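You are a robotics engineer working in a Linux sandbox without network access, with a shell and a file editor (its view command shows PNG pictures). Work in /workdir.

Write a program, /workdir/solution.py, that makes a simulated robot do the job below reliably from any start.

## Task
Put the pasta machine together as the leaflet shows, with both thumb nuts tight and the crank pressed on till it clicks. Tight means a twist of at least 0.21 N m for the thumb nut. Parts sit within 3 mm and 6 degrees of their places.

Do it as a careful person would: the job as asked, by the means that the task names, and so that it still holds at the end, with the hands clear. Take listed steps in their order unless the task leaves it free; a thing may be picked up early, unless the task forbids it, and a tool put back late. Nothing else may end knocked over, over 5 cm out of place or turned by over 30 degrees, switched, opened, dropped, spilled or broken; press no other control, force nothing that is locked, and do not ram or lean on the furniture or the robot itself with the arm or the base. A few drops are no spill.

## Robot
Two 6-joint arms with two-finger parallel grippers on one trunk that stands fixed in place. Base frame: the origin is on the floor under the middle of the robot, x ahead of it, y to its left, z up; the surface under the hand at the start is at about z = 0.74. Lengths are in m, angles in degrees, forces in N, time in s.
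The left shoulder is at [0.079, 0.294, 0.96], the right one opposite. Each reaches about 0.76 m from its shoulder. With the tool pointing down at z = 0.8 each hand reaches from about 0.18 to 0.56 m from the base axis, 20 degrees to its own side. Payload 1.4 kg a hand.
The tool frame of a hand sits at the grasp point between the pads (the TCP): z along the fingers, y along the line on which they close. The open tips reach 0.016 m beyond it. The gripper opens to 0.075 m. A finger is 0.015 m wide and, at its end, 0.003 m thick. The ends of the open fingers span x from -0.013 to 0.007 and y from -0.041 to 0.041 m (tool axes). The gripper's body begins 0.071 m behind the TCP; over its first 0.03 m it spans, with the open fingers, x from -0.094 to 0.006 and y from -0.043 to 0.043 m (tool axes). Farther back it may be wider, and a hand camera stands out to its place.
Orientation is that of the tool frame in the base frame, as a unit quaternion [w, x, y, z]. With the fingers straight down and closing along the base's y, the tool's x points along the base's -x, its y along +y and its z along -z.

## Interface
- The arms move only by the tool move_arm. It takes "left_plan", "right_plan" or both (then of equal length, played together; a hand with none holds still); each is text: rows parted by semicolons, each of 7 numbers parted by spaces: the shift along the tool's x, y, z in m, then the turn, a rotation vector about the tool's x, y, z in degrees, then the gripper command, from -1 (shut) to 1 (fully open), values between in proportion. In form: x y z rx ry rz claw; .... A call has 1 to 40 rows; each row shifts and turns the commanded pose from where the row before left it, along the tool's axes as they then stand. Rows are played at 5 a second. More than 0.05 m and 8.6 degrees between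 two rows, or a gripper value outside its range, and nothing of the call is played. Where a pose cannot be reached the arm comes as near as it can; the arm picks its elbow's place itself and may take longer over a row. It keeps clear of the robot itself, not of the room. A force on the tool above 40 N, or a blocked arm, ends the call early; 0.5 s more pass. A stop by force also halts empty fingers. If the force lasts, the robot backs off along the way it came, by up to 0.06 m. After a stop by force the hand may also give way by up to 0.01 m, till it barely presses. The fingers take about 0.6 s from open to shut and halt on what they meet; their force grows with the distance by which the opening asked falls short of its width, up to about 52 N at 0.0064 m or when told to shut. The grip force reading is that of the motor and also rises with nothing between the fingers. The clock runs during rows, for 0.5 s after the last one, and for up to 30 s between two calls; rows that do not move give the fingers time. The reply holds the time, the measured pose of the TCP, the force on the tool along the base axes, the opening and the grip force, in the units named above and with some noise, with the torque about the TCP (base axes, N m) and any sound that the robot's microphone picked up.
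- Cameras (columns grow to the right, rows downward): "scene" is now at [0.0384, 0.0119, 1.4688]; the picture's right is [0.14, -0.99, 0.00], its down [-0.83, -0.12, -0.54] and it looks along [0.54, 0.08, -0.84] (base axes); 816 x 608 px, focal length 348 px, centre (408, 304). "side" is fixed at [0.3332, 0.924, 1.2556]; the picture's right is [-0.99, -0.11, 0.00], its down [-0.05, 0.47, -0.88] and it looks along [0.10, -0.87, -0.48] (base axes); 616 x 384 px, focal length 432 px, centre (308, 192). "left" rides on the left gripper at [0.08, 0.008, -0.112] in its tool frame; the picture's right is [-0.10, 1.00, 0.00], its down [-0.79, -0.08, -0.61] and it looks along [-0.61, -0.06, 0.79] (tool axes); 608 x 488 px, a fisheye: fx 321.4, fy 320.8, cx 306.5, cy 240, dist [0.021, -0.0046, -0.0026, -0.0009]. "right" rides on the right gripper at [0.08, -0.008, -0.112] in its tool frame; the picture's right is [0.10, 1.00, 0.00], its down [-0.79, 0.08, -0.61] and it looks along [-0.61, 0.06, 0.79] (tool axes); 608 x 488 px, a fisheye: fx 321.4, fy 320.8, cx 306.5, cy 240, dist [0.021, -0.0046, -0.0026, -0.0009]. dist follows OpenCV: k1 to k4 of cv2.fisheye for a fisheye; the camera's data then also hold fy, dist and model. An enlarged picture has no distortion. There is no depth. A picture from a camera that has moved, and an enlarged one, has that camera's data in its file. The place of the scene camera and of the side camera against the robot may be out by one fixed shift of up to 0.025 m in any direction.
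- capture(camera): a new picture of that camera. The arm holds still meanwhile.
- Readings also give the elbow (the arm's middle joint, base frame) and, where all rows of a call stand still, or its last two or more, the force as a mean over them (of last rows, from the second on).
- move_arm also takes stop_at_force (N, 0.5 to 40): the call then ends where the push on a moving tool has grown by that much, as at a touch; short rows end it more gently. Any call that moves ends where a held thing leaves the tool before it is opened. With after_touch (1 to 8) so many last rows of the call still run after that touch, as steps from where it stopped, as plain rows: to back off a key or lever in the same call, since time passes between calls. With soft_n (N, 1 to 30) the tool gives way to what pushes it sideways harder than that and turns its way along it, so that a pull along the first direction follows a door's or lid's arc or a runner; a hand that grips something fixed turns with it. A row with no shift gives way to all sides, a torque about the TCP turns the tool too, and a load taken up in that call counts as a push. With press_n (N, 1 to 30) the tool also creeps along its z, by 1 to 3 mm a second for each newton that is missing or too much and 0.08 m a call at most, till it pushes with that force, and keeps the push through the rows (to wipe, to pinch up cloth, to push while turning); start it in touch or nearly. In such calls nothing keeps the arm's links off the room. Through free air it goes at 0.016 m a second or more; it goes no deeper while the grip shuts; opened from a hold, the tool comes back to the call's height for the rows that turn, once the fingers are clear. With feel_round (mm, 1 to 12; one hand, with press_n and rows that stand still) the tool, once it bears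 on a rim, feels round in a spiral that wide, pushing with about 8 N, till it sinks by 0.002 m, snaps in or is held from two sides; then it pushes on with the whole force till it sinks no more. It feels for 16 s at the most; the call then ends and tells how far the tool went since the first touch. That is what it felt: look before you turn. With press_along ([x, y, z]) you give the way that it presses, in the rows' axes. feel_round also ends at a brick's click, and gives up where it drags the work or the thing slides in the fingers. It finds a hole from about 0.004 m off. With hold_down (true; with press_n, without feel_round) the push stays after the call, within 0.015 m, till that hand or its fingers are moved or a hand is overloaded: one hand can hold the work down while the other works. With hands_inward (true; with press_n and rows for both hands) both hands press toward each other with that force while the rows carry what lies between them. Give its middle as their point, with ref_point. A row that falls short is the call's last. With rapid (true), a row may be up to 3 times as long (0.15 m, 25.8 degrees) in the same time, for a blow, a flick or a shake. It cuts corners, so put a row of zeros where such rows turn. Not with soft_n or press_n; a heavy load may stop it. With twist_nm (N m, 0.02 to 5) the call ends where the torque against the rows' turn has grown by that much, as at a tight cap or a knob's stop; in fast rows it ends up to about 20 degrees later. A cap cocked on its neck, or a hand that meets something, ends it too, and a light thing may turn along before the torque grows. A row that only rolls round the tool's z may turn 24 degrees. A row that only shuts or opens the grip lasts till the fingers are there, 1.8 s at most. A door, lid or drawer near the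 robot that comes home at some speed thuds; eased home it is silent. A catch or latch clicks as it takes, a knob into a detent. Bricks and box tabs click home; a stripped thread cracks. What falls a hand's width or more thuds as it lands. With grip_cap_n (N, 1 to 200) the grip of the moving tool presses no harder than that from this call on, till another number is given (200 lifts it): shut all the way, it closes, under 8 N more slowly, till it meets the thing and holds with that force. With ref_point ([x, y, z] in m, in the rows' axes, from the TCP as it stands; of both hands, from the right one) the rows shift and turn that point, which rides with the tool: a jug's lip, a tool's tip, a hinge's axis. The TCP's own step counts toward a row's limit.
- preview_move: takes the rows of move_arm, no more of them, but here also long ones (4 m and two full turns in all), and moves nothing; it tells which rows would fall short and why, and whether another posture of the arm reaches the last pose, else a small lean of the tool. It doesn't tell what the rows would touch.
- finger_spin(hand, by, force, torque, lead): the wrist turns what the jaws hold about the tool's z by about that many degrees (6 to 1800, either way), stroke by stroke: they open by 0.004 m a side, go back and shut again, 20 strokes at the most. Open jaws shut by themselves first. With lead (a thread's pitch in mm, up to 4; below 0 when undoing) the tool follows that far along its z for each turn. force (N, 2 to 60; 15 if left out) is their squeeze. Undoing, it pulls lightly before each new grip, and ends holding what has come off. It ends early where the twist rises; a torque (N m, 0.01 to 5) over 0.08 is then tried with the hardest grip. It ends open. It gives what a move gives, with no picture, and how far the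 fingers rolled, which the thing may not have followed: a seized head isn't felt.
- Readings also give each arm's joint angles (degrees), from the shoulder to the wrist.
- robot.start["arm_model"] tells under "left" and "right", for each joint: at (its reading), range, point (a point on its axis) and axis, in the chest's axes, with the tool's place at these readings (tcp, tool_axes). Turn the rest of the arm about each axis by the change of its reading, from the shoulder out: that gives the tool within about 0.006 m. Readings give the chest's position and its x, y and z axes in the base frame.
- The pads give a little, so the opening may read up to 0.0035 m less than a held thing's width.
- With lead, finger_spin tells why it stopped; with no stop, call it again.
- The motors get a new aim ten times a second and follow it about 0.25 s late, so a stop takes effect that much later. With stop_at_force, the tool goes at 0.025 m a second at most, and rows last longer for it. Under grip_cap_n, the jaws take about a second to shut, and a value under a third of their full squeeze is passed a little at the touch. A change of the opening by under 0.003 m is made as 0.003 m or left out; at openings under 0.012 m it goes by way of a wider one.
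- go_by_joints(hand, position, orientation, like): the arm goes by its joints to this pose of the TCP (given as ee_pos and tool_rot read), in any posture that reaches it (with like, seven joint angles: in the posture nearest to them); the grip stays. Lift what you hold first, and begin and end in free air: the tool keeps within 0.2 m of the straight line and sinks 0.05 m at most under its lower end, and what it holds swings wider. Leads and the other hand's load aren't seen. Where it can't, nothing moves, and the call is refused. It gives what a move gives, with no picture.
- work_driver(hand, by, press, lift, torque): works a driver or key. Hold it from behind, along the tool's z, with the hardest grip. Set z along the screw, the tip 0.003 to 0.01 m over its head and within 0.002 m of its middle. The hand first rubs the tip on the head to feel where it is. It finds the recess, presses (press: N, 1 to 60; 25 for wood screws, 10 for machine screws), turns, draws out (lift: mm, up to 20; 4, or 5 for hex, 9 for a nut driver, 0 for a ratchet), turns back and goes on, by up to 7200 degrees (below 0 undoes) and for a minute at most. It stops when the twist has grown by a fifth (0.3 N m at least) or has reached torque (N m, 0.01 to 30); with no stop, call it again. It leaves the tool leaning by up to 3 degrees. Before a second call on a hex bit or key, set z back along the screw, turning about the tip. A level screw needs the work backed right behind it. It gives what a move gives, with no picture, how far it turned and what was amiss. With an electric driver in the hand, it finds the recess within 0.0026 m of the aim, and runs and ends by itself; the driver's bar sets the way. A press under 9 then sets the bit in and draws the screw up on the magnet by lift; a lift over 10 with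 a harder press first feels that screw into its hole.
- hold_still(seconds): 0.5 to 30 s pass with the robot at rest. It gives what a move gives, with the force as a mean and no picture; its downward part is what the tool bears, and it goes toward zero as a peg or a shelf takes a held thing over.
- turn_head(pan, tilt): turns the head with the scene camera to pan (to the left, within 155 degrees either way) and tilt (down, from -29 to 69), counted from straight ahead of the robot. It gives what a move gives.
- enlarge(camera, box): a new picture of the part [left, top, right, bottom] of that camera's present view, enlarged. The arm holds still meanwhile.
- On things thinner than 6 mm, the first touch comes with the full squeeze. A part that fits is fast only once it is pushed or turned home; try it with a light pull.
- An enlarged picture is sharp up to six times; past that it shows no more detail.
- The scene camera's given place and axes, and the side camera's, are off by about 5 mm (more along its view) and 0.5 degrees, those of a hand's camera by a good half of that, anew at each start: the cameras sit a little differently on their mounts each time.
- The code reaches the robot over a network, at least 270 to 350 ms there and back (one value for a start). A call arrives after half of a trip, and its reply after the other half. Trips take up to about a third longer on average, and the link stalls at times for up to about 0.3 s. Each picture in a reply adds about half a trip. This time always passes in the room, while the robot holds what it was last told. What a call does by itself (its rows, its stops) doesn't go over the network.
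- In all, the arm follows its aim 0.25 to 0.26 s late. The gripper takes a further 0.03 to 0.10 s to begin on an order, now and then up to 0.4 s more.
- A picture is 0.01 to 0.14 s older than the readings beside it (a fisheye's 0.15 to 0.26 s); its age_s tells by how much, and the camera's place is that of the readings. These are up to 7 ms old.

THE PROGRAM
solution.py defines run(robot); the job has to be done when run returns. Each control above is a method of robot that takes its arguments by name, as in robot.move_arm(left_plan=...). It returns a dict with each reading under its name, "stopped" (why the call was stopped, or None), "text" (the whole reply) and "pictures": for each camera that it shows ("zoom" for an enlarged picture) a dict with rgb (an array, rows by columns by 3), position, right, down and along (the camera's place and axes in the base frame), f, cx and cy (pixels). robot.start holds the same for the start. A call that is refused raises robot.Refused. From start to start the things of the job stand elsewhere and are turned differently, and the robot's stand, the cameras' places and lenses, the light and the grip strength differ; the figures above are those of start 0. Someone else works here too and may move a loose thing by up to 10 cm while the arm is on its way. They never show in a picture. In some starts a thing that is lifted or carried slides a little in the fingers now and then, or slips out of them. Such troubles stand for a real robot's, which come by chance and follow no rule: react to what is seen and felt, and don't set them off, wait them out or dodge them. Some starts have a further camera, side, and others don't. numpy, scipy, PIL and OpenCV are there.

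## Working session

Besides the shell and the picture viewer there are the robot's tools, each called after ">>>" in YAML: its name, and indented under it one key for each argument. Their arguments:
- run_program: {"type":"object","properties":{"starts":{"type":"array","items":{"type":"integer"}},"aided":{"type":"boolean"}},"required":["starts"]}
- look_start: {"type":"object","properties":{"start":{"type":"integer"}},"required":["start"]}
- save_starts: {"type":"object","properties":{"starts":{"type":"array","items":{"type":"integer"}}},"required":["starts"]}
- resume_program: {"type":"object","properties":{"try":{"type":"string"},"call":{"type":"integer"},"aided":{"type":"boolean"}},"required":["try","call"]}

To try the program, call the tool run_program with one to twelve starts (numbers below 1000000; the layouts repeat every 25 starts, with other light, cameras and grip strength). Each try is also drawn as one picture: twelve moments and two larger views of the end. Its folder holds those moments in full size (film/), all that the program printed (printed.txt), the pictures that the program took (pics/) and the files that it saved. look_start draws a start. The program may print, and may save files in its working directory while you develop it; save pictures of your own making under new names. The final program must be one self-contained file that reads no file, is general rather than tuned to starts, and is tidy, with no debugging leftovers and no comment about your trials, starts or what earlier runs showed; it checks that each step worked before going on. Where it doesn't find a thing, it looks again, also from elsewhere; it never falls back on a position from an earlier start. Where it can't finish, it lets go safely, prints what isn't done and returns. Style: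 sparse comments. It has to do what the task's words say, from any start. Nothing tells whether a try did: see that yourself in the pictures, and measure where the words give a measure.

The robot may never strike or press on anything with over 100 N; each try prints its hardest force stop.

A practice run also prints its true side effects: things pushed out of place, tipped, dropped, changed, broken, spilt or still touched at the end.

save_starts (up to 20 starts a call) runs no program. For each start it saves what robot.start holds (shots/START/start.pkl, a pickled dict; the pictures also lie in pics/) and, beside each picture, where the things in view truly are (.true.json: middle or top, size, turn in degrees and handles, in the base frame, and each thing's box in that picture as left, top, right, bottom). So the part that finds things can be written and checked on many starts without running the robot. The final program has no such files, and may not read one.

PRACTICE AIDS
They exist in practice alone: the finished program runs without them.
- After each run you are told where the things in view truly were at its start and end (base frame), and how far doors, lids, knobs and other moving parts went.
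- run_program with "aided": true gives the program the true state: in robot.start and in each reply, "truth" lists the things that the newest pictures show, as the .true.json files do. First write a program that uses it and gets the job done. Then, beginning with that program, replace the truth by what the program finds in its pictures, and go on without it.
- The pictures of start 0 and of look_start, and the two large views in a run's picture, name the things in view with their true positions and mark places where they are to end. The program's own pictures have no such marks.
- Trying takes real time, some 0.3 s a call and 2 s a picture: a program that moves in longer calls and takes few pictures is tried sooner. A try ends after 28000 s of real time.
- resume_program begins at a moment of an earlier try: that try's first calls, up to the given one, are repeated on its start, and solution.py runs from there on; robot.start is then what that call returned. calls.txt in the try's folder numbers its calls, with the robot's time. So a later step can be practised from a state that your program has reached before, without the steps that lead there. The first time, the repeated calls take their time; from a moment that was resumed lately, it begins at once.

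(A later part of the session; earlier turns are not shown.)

```bash
cd /workdir; wc -l src/*.py dev/*.py
```

```text
    98 src/00_math.py
   183 src/10_shape.py
   108 src/15_parts.py
   266 src/20_vision.py
   135 src/25_search.py
    70 src/30_kin.py
    67 src/35_hand.py
   199 src/40_arm.py
   199 src/50_scene.py
    77 src/60_grips.py
   184 src/65_plan.py
   113 src/67_stand.py
   161 src/70_moves.py
   175 src/75_hands.py
   104 src/80_fit.py
    85 src/90_job.py
    36 dev/armerr.py
    21 dev/backlash.py
    87 dev/base0.py
    15 dev/bench.py
    10 dev/build.py
     9 dev/cams.py
    27 dev/colours.py
    39 dev/exp0.py
    81 dev/fakesim.py
    12 dev/fit3.py
    10 dev/fit4.py
    21 dev/fit_finger.py
    22 dev/fit_frame.py
    24 dev/fit_frame2.py
    28 dev/fitparts.py
    50 dev/harness.py
    77 dev/lib.py
     4 dev/m1.py
    15 dev/maps.py
    41 dev/models.py
    11 dev/mont.py
    87 dev/old_vision.py
    18 dev/plot.py
    17 dev/rect.py
     9 dev/see.py
    28 dev/shapefit.py
    12 dev/t_bench.py
     6 dev/t_crop.py
     2 dev/t_grips.py
    35 dev/t_parts.py
    15 dev/t_plan.py
    19 dev/t_scene.py
     7 dev/t_stand.py
  3119 total
```

```bash
cd /workdir; cat src/80_fit.py src/90_job.py
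```

```text
# ---------------------------------------------------------------- putting a part into its seat

CUBE = np.array(list(itertools.product(SIDES, repeat=3)))


class Approach:
    """A held part on its way into a seat, with the frame as this hand's camera places it."""

    def __init__(self, job, arm, seat, option):
        self.job, self.arm, self.seat, self.frame = job, arm, seat, job.scene.frame
        self.tool, self.like = seat.options.tools[option], seat.options.parts[option]

    @property
    def place(self):
        return self.seat.kind.nearest(self.like, self.tool @ self.arm.load.pose)

    def aim(self, distance, aside=np.zeros(3), yaw=0):
        """The tool pose that holds the part at a distance from its seat."""
        turned = turn(self.seat.way, yaw, self.like[:3, 3])
        return self.frame @ shift(self.seat.way * distance + aside) @ turned @ self.place @ inv(self.arm.load.pose)

    def offset(self):
        """How far the part is from its seat along the way in, and how far to the side."""
        away = (inv(self.frame) @ self.arm.pose @ self.arm.load.pose)[:3, 3] - self.like[:3, 3]
        return away @ self.seat.way, away - (away @ self.seat.way) * self.seat.way

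    def look(self, reach):
        arm, scene, part = self.arm, self.job.scene, self.arm.load.part
        around = apply(self.frame, self.seat.back(self.seat.entry)[:3, 3] + 0.03 * CUBE)
        view, hand = arm.look(np.vstack([around, padded(part.kind.shape, arm.pose @ arm.load.pose, 5 * MM)]))
        self.job.study_load(arm, view)
        others = [hand, part.body, *((other.kind.shape, self.frame @ other.seat) for other in scene.fitted())]
        spread = np.r_[[reach / MM] * 3, 0.4, 0.4, 1 + reach / MM / 10]
        found = refine(view, FRAME, self.frame, spread, others, reach, 1.2 * MM)
        seat = self.seat.pose[:3, 3]
        show("aim", view, [(FRAME, found.pose), part.body], [hand, *others[2:]], found.support, (apply(found.pose, seat) - apply(self.frame, seat)) / MM, np.degrees(logm(found.pose @ inv(self.frame))))  #dev
        if found.support < 0.25:
            raise Trouble("the frame is not where it was")
        self.frame = found.pose

    def advance(self, *legs, step=0.004):
        poses, path = [self.arm.pose, *(self.aim(*leg) for leg in legs)], []
        for start, end in zip(poses, poses[1:]):
            path += list(self.arm.straight(end, step, start))
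        stopped = self.arm.follow(path)
        self.job.check_load(self.arm)
        if stopped:
            raise Trouble(f"the {self.arm.name} arm was stopped: {stopped}")
        return self.offset()

    def feed(self, until=0.0, pecks=16):
        """Pushes the part in gently; where it is caught, lifts it and tries a little to the side."""
        level, stroke, misses, lag = self.seat.entry + MM, 8 * MM, 0, np.zeros(3)
        across = np.cross(self.seat.way, Y)
        while misses < pecks:
            aside = 0.55 * MM * np.sqrt(misses) * (across * np.cos(2.4 * misses) + Y * np.sin(2.4 * misses))
            yaw, goal = 0.25 * np.sqrt(misses) * np.sin(1.7 * misses), max(level - stroke, until - 5 * MM)
            lifts = [(level + 5 * MM, aside + lag, yaw)] * (stroke < 0.01)
            reached, landed = self.advance(*lifts, (goal, aside + lag, yaw))
            note("peck", misses, level / MM, goal / MM, "->", reached / MM, aside / MM, landed / MM, np.degrees(logm(inv(self.frame) @ self.arm.pose @ self.arm.load.pose @ inv(self.place))))  #dev
            if reached < until + 2.2 * MM:
                return
            if reached < goal + 3.5 * MM:
                level, stroke = reached, 0.018
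                continue
            level, stroke, misses, lag = reached, 7 * MM, misses + 1, lag + 0.4 * (aside - landed)
            if misses % 4 == 0:
                self.look(2 * MM)
                level = self.offset()[0]
        raise Trouble(f"the {self.seat.label} does not go in")


class Fitter(Handler):
    def mount(self, arm, seat, option):
        """Brings the held part before its seat, lines it up by the hand's camera and pushes it home."""
        approach, part = Approach(self, arm, seat, option), arm.load.part
        self.travel(arm, arm.joints(self.backed(arm, approach.aim(seat.entry + 0.014), Z, 0.025)), 3 * MM)
        approach.look(0.015)
        self.scene.set_frame(approach.frame)
        arm.go(approach.aim(seat.entry + 0.014), 1.5 * MM)
        arm.go(approach.aim(seat.entry + 6 * MM), MM, 0.004, 2)
        note("hover", approach.offset()[0] / MM, approach.offset()[1] / MM, arm.sag)  #dev
        approach.look(3 * MM)
        mark(self, "hover", approach=approach)  #dev
        approach.feed()
        place, opening = approach.place, arm.load.width + FREE_GAP + MM
        arm.load = None
        arm.follow([arm.q])
        self.let_go(arm, opening)
        part.seat, seat.part = place, part
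        self.scene.set_frame(approach.frame)
        self.inspect(arm, seat, approach.frame)

    def inspect(self, arm, seat, F):
        """How a fitted part lies against its seat, as the hand's camera shows it."""
        part, shape = seat.part, seat.kind.shape
        around = apply(F, seat.pose[:3, 3] + 0.03 * CUBE)
        view, hand = arm.look(np.vstack([around, padded(shape, F @ part.seat, 5 * MM)]))
        others = [(other.kind.shape, F @ other.seat) for other in self.scene.fitted() if other is not part]
        G = refine(view, FRAME, F, (3, 3, 3, 0.4, 0.4, 1), [hand, (shape, F @ part.seat), *others], 5 * MM, 1.2 * MM).pose
        others = [hand, (FRAME, G), *((other, G @ inv(F) @ M) for other, M in others)]
        found = refine(view, shape, G @ part.seat, (1.5, 1.5, 1.5, 3, 3, 3), others, 5 * MM, MM)
        M = seat.kind.nearest(inv(G) @ found.pose, part.seat)
        show("seated", view, [(shape, found.pose), (FRAME, G)], [hand, *others[2:]], seat.label, found.support, (M - part.seat)[:3, 3] / MM, np.degrees(logm(M @ inv(part.seat))))  #dev
# ---------------------------------------------------------------- the job

class Job(Fitter):
    def __init__(self, robot):
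        super().__init__(robot)
        self.steps = rated_steps()

    def empty_seats(self):
        return [seat for step in self.steps for seat in step if seat.part is None]

    def place_frame(self):
        """Slides the frame to where the hands can best reach the seats that are still empty."""
        for _ in range(6):
            slides = Slides(self.scene, self.arms)
            leg = next(slides.legs(slides.best(self.empty_seats())), None)
            if leg is None:
                return
            self.pull(*leg)
            mark(self, "pulled")  #dev

    def goal(self, seat, part):
        """The ways to hold a part before its seat, with regard to what stands round the frame."""
        scene = self.scene
        options = seat.options.moved(scene.frame @ shift(seat.way * seat.entry))
        around = [*scene.fixtures, *(other.body for other in scene.loose() if other is not part)]
        points = gather(around, apply(scene.frame, seat.pose[:3, 3]), 0, 0.27, scene.cloth)
        options.costs = options.costs + room_costs(clearance(options.tools, options.widths, options.widths, points), 8 * MM)
        return options.rate(self.arms, 0.02 * Z)

    def carry(self, part, start, leg, seat=None, goal=None):
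        arm = self.arms[leg.hold[0]]
        self.take(arm, part, leg.hold[1], start.tools[start.best(leg.hold)])
        mark(self, "taken")  #dev
        if leg.depot:
            self.lay(arm, leg.depot.parts[leg.depot.best(leg.hold)])
        else:
            self.mount(arm, seat, goal.best(leg.hold))
        mark(self, seat.label if seat else "aside")  #dev

    def advance(self, seats):
        """Takes a part for one of these seats, and fits it or lays it down on its way there."""
        scene, plans = self.scene, []
        for part in scene.loose():
            goals = [(seat, self.goal(seat, part)) for seat in seats if seat.kind is part.kind]
            start = takings(scene, self.arms, part) if goals else None
            plans += [((start.holds + goal.holds).min(), part, start, seat, goal) for seat, goal in goals]
        plans.sort(key=lambda plan: plan[0])
        for _, part, start, seat, goal in plans:
            if np.isfinite(start.holds.min() + goal.holds.min()):
                leg = first_leg(scene, self.arms, part, start.holds, goal.holds)
                note("plan", seat.label, part.middle, leg.cost, leg.hold, leg.depot is not None)  #dev
                if np.isfinite(leg.cost):
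                    return self.carry(part, start, leg, seat, goal)
        for _, part, start, seat, goal in plans:
            if not np.isfinite(start.holds.min()) and self.clear_round(part):
                return
        raise Trouble(f"no way to fit the {seats[0].label}")

    def clear_round(self, part):
        """Lays another part aside that keeps the hands from this one."""
        scene = self.scene
        for other in sorted(scene.loose(), key=lambda other: norm(other.middle - part.middle))[1:5]:
            without = copy.copy(scene)
            without.parts = [p for p in scene.parts if p is not other]
            if np.isfinite(takings(without, self.arms, part).holds.min()):
                start = takings(scene, self.arms, other)
                goal = np.min([self.goal(seat, other).holds for seat in self.empty_seats() if seat.kind is other.kind], 0)
                leg = leg_aside(scene, self.arms, other, start.holds, goal, [part.middle])
                note("aside", other.kind.name, leg.cost, leg.hold)  #dev
                if np.isfinite(leg.cost):
                    self.carry(other, start, leg)
                    return True
        return False

    def prepare(self):
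        self.survey()
        for arm in self.arms:
            self.calibrate(arm)
        mark(self, "calibrated")  #dev
        self.place_frame()

    def fit_steps(self, count=99):
        for step in self.steps[:count]:
            while any(seat.part is None for seat in step):
                self.advance([seat for seat in step if seat.part is None])
```

```bash
cd /workdir; cat src/00_math.py src/10_shape.py src/15_parts.py
```

```text
"""Assembles the pasta machine: rollers, gears, blocks, keepers, nuts, feed table, guard, crank."""
import copy
import itertools
from collections import namedtuple

import cv2
import numpy as np
from scipy.optimize import least_squares
from scipy.sparse import coo_matrix, csgraph
from scipy.spatial.transform import Rotation

MM = 0.001
X, Y, Z = np.eye(3)
TABLE_Z = 0.74
MAT_Z = 0.749


# ---------------------------------------------------------------- rigid motions

def unit(v):
    v = np.asarray(v, float)
    return v / (np.linalg.norm(v, axis=-1, keepdims=True) + 1e-12)


def norm(v):
    return float(np.linalg.norm(v))


def expm(w):
    return cv2.Rodrigues(np.asarray(w, float))[0]


def logm(R):
    return Rotation.from_matrix(R[:3, :3]).as_rotvec()


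def pose(R=np.eye(3), p=(0, 0, 0)):
    M = np.eye(4)
    M[:3, :3], M[:3, 3] = R[:3, :3], p
    return M


def shift(*p):
    return pose(p=p if len(p) == 3 else p[0])


def turn(axis, degrees, about=np.zeros(3)):
    R = expm(unit(axis) * np.radians(degrees))
    return pose(R, about - R @ about)


def inv(M):
    return pose(M[:3, :3].T, -M[:3, :3].T @ M[:3, 3])


def apply(M, points):
    return np.asarray(points) @ M[:3, :3].T + M[:3, 3]


def twist(v):
    return pose(expm(v[3:6]), v[:3])


def untwist(M):
    return np.r_[M[:3, 3], logm(M)]


def angle(a, b):
    return float(np.degrees(np.arccos(np.clip(unit(a) @ unit(b), -1, 1))))


def gap(A, B):
    """Distance and angle between two poses."""
    return norm(A[:3, 3] - B[:3, 3]), np.degrees(norm(logm(A[:3, :3].T @ B[:3, :3])))


def swing(a, b):
    """The least rotation that takes direction a to direction b."""
    axis = np.cross(a, b)
    if norm(axis) < 1e-9:
        axis = np.cross(a, [0.3, 0.5, 0.8])
    return turn(axis, angle(a, b))


def blend(A, B, t):
    return pose(A[:3, :3] @ expm(t * logm(A[:3, :3].T @ B[:3, :3])), A[:3, 3] + t * (B[:3, 3] - A[:3, 3]))


def heading(v):
    return float(np.degrees(np.arctan2(v[1], v[0])))


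def wrap(degrees):
    return (degrees + 180) % 360 - 180


def ramp(v, low, high):
    return np.clip((v - low) / (high - low), 0, 1)
# ---------------------------------------------------------------- solids

RED, BRASS, BLACK, STEEL, WOOD, CREAM, WHITE, HOLE, MAT, HAND, OTHER = range(11)


class Box:
    def __init__(self, xs, ys, zs, material, fillet=0.8):
        self.lo, self.hi = np.sort(np.array([xs, ys, zs], float) * MM, axis=1).T
        self.material, self.fillet = material, fillet * MM

    def cast(self, eye, rays):
        a, b = (self.lo - eye) / rays, (self.hi - eye) / rays
        near = np.minimum(a, b)
        t = near.max(1)
        return np.where((t < np.maximum(a, b).min(1)) & (t > 0), t, np.inf), np.eye(3)[near.argmax(1)]

    def distance(self, points):
        d = np.maximum(self.lo - points, points - self.hi)
        return np.linalg.norm(np.maximum(d, 0), axis=1) + np.minimum(d.max(1), 0)

    def edges(self, eye, spacing):
        lo, hi, r = self.lo, self.hi, self.fillet
        for k, (si, sj) in itertools.product(range(3), itertools.product((-1, 1), repeat=2)):
            i, j = (k + 1) % 3, (k + 2) % 3
            p = np.zeros(3)
            p[i], p[j] = (hi if si > 0 else lo)[i], (hi if sj > 0 else lo)[j]
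            u, v = si * (eye[i] - p[i]), sj * (eye[j] - p[j])
            length = hi[k] - lo[k] - 2 * r
            if (u < 0 and v < 0) or length < spacing / 2:
                continue
            out = (0.707, 0.707) if u > 0 and v > 0 else np.abs([v, u]) / np.hypot(u, v)
            p[i] += si * r * (out[0] - 1)
            p[j] += sj * r * (out[1] - 1)
            n = int(np.ceil(length / spacing))
            points = np.tile(p, (n, 1))
            points[:, k] = lo[k] + r + length * (np.arange(n) + 0.5) / n
            yield points, np.tile(np.eye(3)[k], (n, 1))

    def skin(self, spacing):
        axes = [np.linspace(a, b, int((b - a) / spacing) + 2) for a, b in zip(self.lo, self.hi)]
        points = np.stack(np.meshgrid(*axes), -1).reshape(-1, 3)
        return points[self.distance(points) > -1e-7]


class Rod:
    """A cylinder or cone along axis k; centre gives the two other coordinates in cyclic order."""

    def __init__(self, k, centre, span, radius, material, rims=(True, True)):
        self.k, self.i, self.j = k, (k + 1) % 3, (k + 2) % 3
        self.centre, self.span = np.array(centre, float) * MM, np.array(span, float) * MM
        self.radii = np.broadcast_to(radius, 2) * MM
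        self.slope = (self.radii[1] - self.radii[0]) / (self.span[1] - self.span[0])
        self.material, self.rims = material, rims
        self.order = [self.i, self.j, k]
        self.back = np.argsort(self.order)
        r = self.radii.max()
        self.lo = np.r_[self.centre - r, self.span[0]][self.back]
        self.hi = np.r_[self.centre + r, self.span[1]][self.back]

    def local(self, points):
        return points[..., self.order] - np.r_[self.centre, 0]

    def at(self, phi, s):
        r = self.radii[0] + self.slope * (s - self.span[0])
        phi, s, r = np.broadcast_arrays(phi, s, r)
        points = np.stack([self.centre[0] + r * np.cos(phi), self.centre[1] + r * np.sin(phi), s], -1)
        return points[..., self.back]

    def cast(self, eye, rays):
        o, d, m = self.local(eye), rays[:, self.order], self.slope
        r = self.radii[0] + m * (o[2] - self.span[0])
        a = d[:, 0] ** 2 + d[:, 1] ** 2 - (m * d[:, 2]) ** 2
        b = d[:, 0] * o[0] + d[:, 1] * o[1] - r * m * d[:, 2]
        root = b * b - a * (o[0] ** 2 + o[1] ** 2 - r * r)
        t = (-b - np.sqrt(np.maximum(root, 0))) / a
        p = o + t[:, None] * d
        t = np.where((root > 0) & (t > 0) & (p[:, 2] > self.span[0]) & (p[:, 2] < self.span[1]), t, np.inf)
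        normal = unit(np.c_[unit(p[:, :2]), np.full(len(t), -m)])
        if not self.span[0] < o[2] < self.span[1]:
            end = int(o[2] > self.span[0])
            cap = (self.span[end] - o[2]) / d[:, 2]
            p = o + cap[:, None] * d
            on = (cap > 0) & (np.hypot(p[:, 0], p[:, 1]) < self.radii[end])
            t[on], normal[on] = cap[on], Z
        return t, normal[:, self.back]

    def distance(self, points):
        p = self.local(points)
        u = np.hypot(p[:, 0], p[:, 1]) - np.interp(p[:, 2], self.span, self.radii)
        v = np.maximum(self.span[0] - p[:, 2], p[:, 2] - self.span[1])
        return np.hypot(np.maximum(u, 0), np.maximum(v, 0)) + np.minimum(np.maximum(u, v), 0)

    def edges(self, eye, spacing):
        for s, r, drawn in zip(self.span, self.radii, self.rims):
            if drawn:
                phi = np.linspace(0, 2 * np.pi, max(10, int(7 * r / spacing)), endpoint=False)
                yield self.at(phi, s), np.c_[-np.sin(phi), np.cos(phi), 0 * phi][:, self.back]
        o = self.local(eye)
        ratio = (self.radii[0] + self.slope * (o[2] - self.span[0])) / max(np.hypot(o[0], o[1]), 1e-9)
        n = int(round((self.span[1] - self.span[0]) / spacing))
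        if abs(ratio) < 1 and n and self.material != HOLE:
            for side in (-1, 1):
                phi = np.arctan2(o[1], o[0]) + side * np.arccos(ratio)
                a, b = self.at(phi, self.span)
                yield a + np.outer((np.arange(n) + 0.5) / n, b - a), np.tile(unit(b - a), (n, 1))

    def skin(self, spacing):
        phi = np.linspace(0, 2 * np.pi, max(8, 4 * int(1.6 * self.radii.max() / spacing + 1)), endpoint=False)
        s = np.linspace(*self.span, int((self.span[1] - self.span[0]) / spacing) + 2)
        return self.at(phi[:, None], s[None]).reshape(-1, 3)


class Taper:
    """The solid between two rectangles, each given as (xs, ys, z)."""

    def __init__(self, first, second, material):
        self.vertices = np.array([[(xs[i], ys[j], z) for i, j in ((0, 0), (1, 0), (1, 1), (0, 1))]
                                  for xs, ys, z in (first, second)], float) * MM
        a, b = self.vertices
        self.lines = [(ring[i - 1], ring[i]) for ring in (a, b) for i in range(4)] + list(zip(a, b))
        faces = [(a[0], a[1], a[2]), (b[0], b[1], b[2])] + [(a[i - 1], a[i], b[i]) for i in range(4)]
        normals = unit([np.cross(q - p, r - p) for p, q, r in faces])
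        offsets = (normals * [p for p, _, _ in faces]).sum(1)
        sign = np.sign(offsets - normals @ self.vertices.mean((0, 1)))
        self.normals, self.offsets = normals * sign[:, None], offsets * sign
        self.lo, self.hi, self.material = self.vertices.min((0, 1)), self.vertices.max((0, 1)), material

    def cast(self, eye, rays):
        slope = rays @ self.normals.T
        t = (self.offsets - self.normals @ eye) / np.where(slope == 0, 1e-12, slope)
        enter, leave = np.where(slope < 0, t, -np.inf), np.where(slope < 0, np.inf, t).min(1)
        t = enter.max(1)
        return np.where((t < leave) & (t > 0), t, np.inf), self.normals[enter.argmax(1)]

    def distance(self, points):
        return np.maximum((points @ self.normals.T - self.offsets).max(1), Box.distance(self, points))

    def edges(self, eye, spacing):
        for a, b in self.lines:
            n = int(np.ceil(norm(b - a) / spacing))
            yield a + np.outer((np.arange(n) + 0.5) / n, b - a), np.tile(unit(b - a), (n, 1))

    def skin(self, spacing):
        rings = np.linspace(*self.vertices, int((self.hi[2] - self.lo[2]) / spacing) + 2)
        return np.vstack([np.linspace(ring[i - 1], ring[i], int(norm(ring[i] - ring[i - 1]) / spacing) + 1,
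                                      endpoint=False) for ring in rings for i in range(4)])


class Shape:
    def __init__(self, solids, roughness=0.0):
        self.solids, self.roughness = solids, roughness * MM
        self.lo, self.hi = np.min([s.lo for s in solids], 0), np.max([s.hi for s in solids], 0)
        self.bound = Box(*np.c_[self.lo, self.hi] / MM + [-0.5, 0.5], OTHER)
        self.corners = np.array(list(itertools.product(*zip(self.lo, self.hi))))
        self.middle, self.size = (self.lo + self.hi) / 2, norm(self.hi - self.lo)
        self.girth, self.skins = np.sort(self.hi - self.lo)[1], {}

    def cast(self, eye, rays):
        """Depth, normal and material where each ray first meets the shape."""
        depth, normal, material = np.full(len(rays), np.inf), np.zeros_like(rays), np.full(len(rays), OTHER)
        rays = np.where(np.abs(rays) < 1e-9, 1e-9, rays)
        inside = self.bound.distance(eye[None])[0] < 0
        index = np.flatnonzero(np.isfinite(self.bound.cast(eye, rays)[0]) | inside)
        rays = rays[index]
        for solid in self.solids if len(index) else ():
            t, n = solid.cast(eye, rays)
            nearer = t < depth[index]
            hit = index[nearer]
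            depth[hit], normal[hit], material[hit] = t[nearer], n[nearer], solid.material
        return depth, normal, material

    def distance(self, points):
        return np.min([s.distance(points) for s in self.solids if s.material != HOLE], 0)

    def edges(self, eye, spacing):
        points, tangents = zip(*(e for s in self.solids for e in s.edges(eye, spacing)))
        return np.vstack(points), np.vstack(tangents)

    def skin(self, spacing=4 * MM):
        if spacing not in self.skins:
            points = np.vstack([s.skin(spacing) for s in self.solids if s.material != HOLE])
            self.skins[spacing] = points[self.distance(points) > -0.3 * MM]
        return self.skins[spacing]
# ---------------------------------------------------------------- the machine's parts (mm)

SIDES = (-1, 1)
PLATES, MID_Y, SLOTS = (-51.2, 81.2), -18.5, (-54.5, 17.5)
PLATE_TOP, STUD_TOP, LOW_AXLE, HIGH_AXLE = 132.5, 166, 79.3, 109.7


def frame_shape():
    solids = [Box((-115, 115), (-93.5, 93.5), (0, 12), RED, 2), Box((-30.3, 60.3), (-90.7, -74.5), (12, 12.2), WHITE, 0)]
    for x in PLATES:
        xs = (x - 6, x + 6)
        solids += [Box(xs, MID_Y + np.array([-60, 60]), (11, 73.3), RED, 0.6),
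                   Rod(2, (x, MID_Y), (PLATE_TOP, STUD_TOP), 3, STEEL)]
        solids += [Box(xs, MID_Y + np.array(ys), (72.3, PLATE_TOP), RED)
                   for ys in ((-60, -42.4), (-29.6, 29.6), (42.4, 60))]
    for s in SIDES:
        post, dowel = (15 + 35 * s, 78), (-104.6, MID_Y + 40 * s)
        solids += [Rod(2, post, (12, 82), 7, STEEL), Rod(2, post, (82, 92), 3.8, STEEL),
                   Rod(2, dowel, (12, 23.3), 4, STEEL, (True, False)), Rod(2, dowel, (23.3, 24.8), (4, 2.5), STEEL)]
    return Shape(solids)


def roller_shape(material, end=90.6, *extra):
    return Shape([Rod(0, (0, 0), (-59, 59), 15.2, material), Rod(0, (0, 0), (-90.6, end), 6, STEEL), *extra])


def bore(k, centre, span, radius):
    return Rod(k, centre, (span[0] - 0.05, span[1] + 0.05), radius, HOLE)


SHAPES = {
    "frame": frame_shape(),
    "grooved roller": roller_shape(BRASS),
    "smooth roller": roller_shape(STEEL),
    "drive roller": roller_shape(STEEL, 81.6, Rod(0, (0, 0), (81.6, 103.5), 5.7, BLACK)),
    "gear": Shape([Rod(0, (0, 0), (-7, 7), 15.7, CREAM), bore(0, (0, 0), (-7, 7), 7.4)], 0.4),
    "block": Shape([Box((-9.5, 9.5), (-11, 11), (0, 12), BRASS, 0.5),
                    Box((-5.75, 5.75), (-5.9, 5.9), (-16.5, 0), BRASS, 0.5),
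                    *(Box((6.6 * s, 9.6 * s), (-11, 11), (-4.8, 0), BRASS, 0.5) for s in SIDES)]),
    "keeper": Shape([Box((-13.5, 13.5), (-52.8, 52.8), (0, 10), BLACK), bore(2, (0, 0), (0, 10), 3.66),
                     *(Box((10.3 * s, 13.5 * s), (-52.8, 52.8), (-4, 0), BLACK, 0.5) for s in SIDES)]),
    "nut": Shape([Rod(2, (0, 0), (4.8, 16.8), 13.6, STEEL), Rod(2, (0, 0), (0, 4.8), 7.7, STEEL, (True, False)),
                  bore(2, (0, 0), (0, 16.8), 3.1)], 0.25),
    "feed table": Shape([Box((-56.1, 56.1), (-24.1, 24.1), (0, 12), WOOD),
                         *(bore(2, (35 * s, 0), (0, 12), 4.4) for s in SIDES)]),
    "guard": Shape([Box((0, 3.7), (-60.3, 60.3), (0, 118.5), RED), Box((0, 24.2), (-60.3, 60.3), (114.8, 118.5), RED),
                    Box((-21.7, 0), (-60.3, 60.3), (0, 5.7), RED), Box((0.4, 17.1), (-6.5, 6.5), (118.5, 140), BLACK, 2),
                    *(Box((0, 24.2), (56.6 * s, 60.3 * s), (0, 118.5), RED) for s in SIDES),
                    *(bore(2, (-12.5, 40 * s), (0, 5.7), 4.4) for s in SIDES)]),
    "crank": Shape([Rod(0, (0, 0), (0, 20.3), 10.9, STEEL), bore(0, (0, 0), (0, 2), 7.5),
                    Box((20.3, 25), (-11, 11), (-52, 0), STEEL),
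                    *(Rod(0, (0, z), (20.3, 25), 11, STEEL) for z in (0, -52)),
                    Rod(0, (0, -52), (25, 29), (8, 11), BLACK, (False, False)),
                    Rod(0, (0, -52), (29, 63), 11, BLACK, (False, False)),
                    Rod(0, (0, -52), (63, 67), (11, 7), BLACK, (False, True))]),
    "mat": Shape([Box((-170, 170), (-135, 135), (0, 9), MAT, 1)], 1),
    "leaflet": Shape([Box((0, 3), (-210, 210), (0, 300), WHITE)], 2),
    "stand": Shape([Box((-80, 162), (-432, 432), (795, 859), OTHER), Rod(2, (0, 0), (600, 795), 75, OTHER)]),
}


class Kind:
    """A sort of part: its colour, the ways it can lie, and the turns that leave it looking the same."""

    def __init__(self, name, colour, rests, axis=Z, order=1, flips=None):
        self.name, self.shape, self.colour, self.rests = name, SHAPES[name], colour, rests
        self.axis, self.round = axis, order > 2
        self.girth = np.sort(self.shape.hi - self.shape.lo)[1 if name != "crank" else 0]
        self.lift = 4.8 * MM * ("roller" in name) + 8 * MM * (name == "feed table")
        self.turns = [turn(axis, 360 * i / order) for i in range(order)]
        if flips is not None:
            self.turns += [turn(flips, 180) @ S for S in self.turns]
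        self.turns = np.array(self.turns)

    def attitudes(self, step):
        """The distinct ways to lie on a table, turned about the vertical by steps."""
        for rest in self.rests:
            up = rest[2, :3]
            alike = sum(angle(S[:3, :3] @ up, up) < 1 for S in self.turns)
            for yaw in np.arange(0, 360 / alike, step):
                yield turn(Z, yaw) @ rest

    def nearest(self, M, like):
        """Of the poses that look the same as M, the one nearest to a given one."""
        options = M @ self.turns
        M = options[np.argmax((options[:, :3, :3] * like[:3, :3]).sum((1, 2)))]
        if self.round:
            M = pose(swing(like[:3, :3] @ self.axis, M[:3, :3] @ self.axis) @ like, M[:3, 3])
        return M


UPRIGHT = np.eye(4)
KINDS = {kind.name: kind for kind in (
    Kind("frame", RED, [UPRIGHT]),
    Kind("leaflet", WHITE, [turn(Y, 29)]),
    Kind("guard", RED, [UPRIGHT, turn(Y, 90), turn(Y, -100)]),
    Kind("grooved roller", BRASS, [UPRIGHT], X, 24, Z),
    Kind("feed table", WOOD, [UPRIGHT], Z, 2),
    Kind("drive roller", STEEL, [UPRIGHT], X, 24),
    Kind("smooth roller", STEEL, [UPRIGHT], X, 24, Z),
    Kind("keeper", BLACK, [UPRIGHT], Z, 2),
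    Kind("crank", STEEL, [turn(X, 90), turn(X, -90)]),
    Kind("block", BRASS, [UPRIGHT, turn(Y, 90), turn(X, 90), turn(X, 180)], Z, 2),
    Kind("gear", CREAM, [UPRIGHT, turn(Y, 90)], X, 24, Z),
    Kind("nut", STEEL, [UPRIGHT, turn(X, 90)], Z, 24),
)}
WEIGHTS = {"guard": 1.0, "grooved roller": 2.0, "feed table": 0.5, "drive roller": 2.0, "smooth roller": 2.0,
           "keeper": 0.5, "crank": 0.5, "block": 0.3, "gear": 0.1, "nut": 0.2}
```

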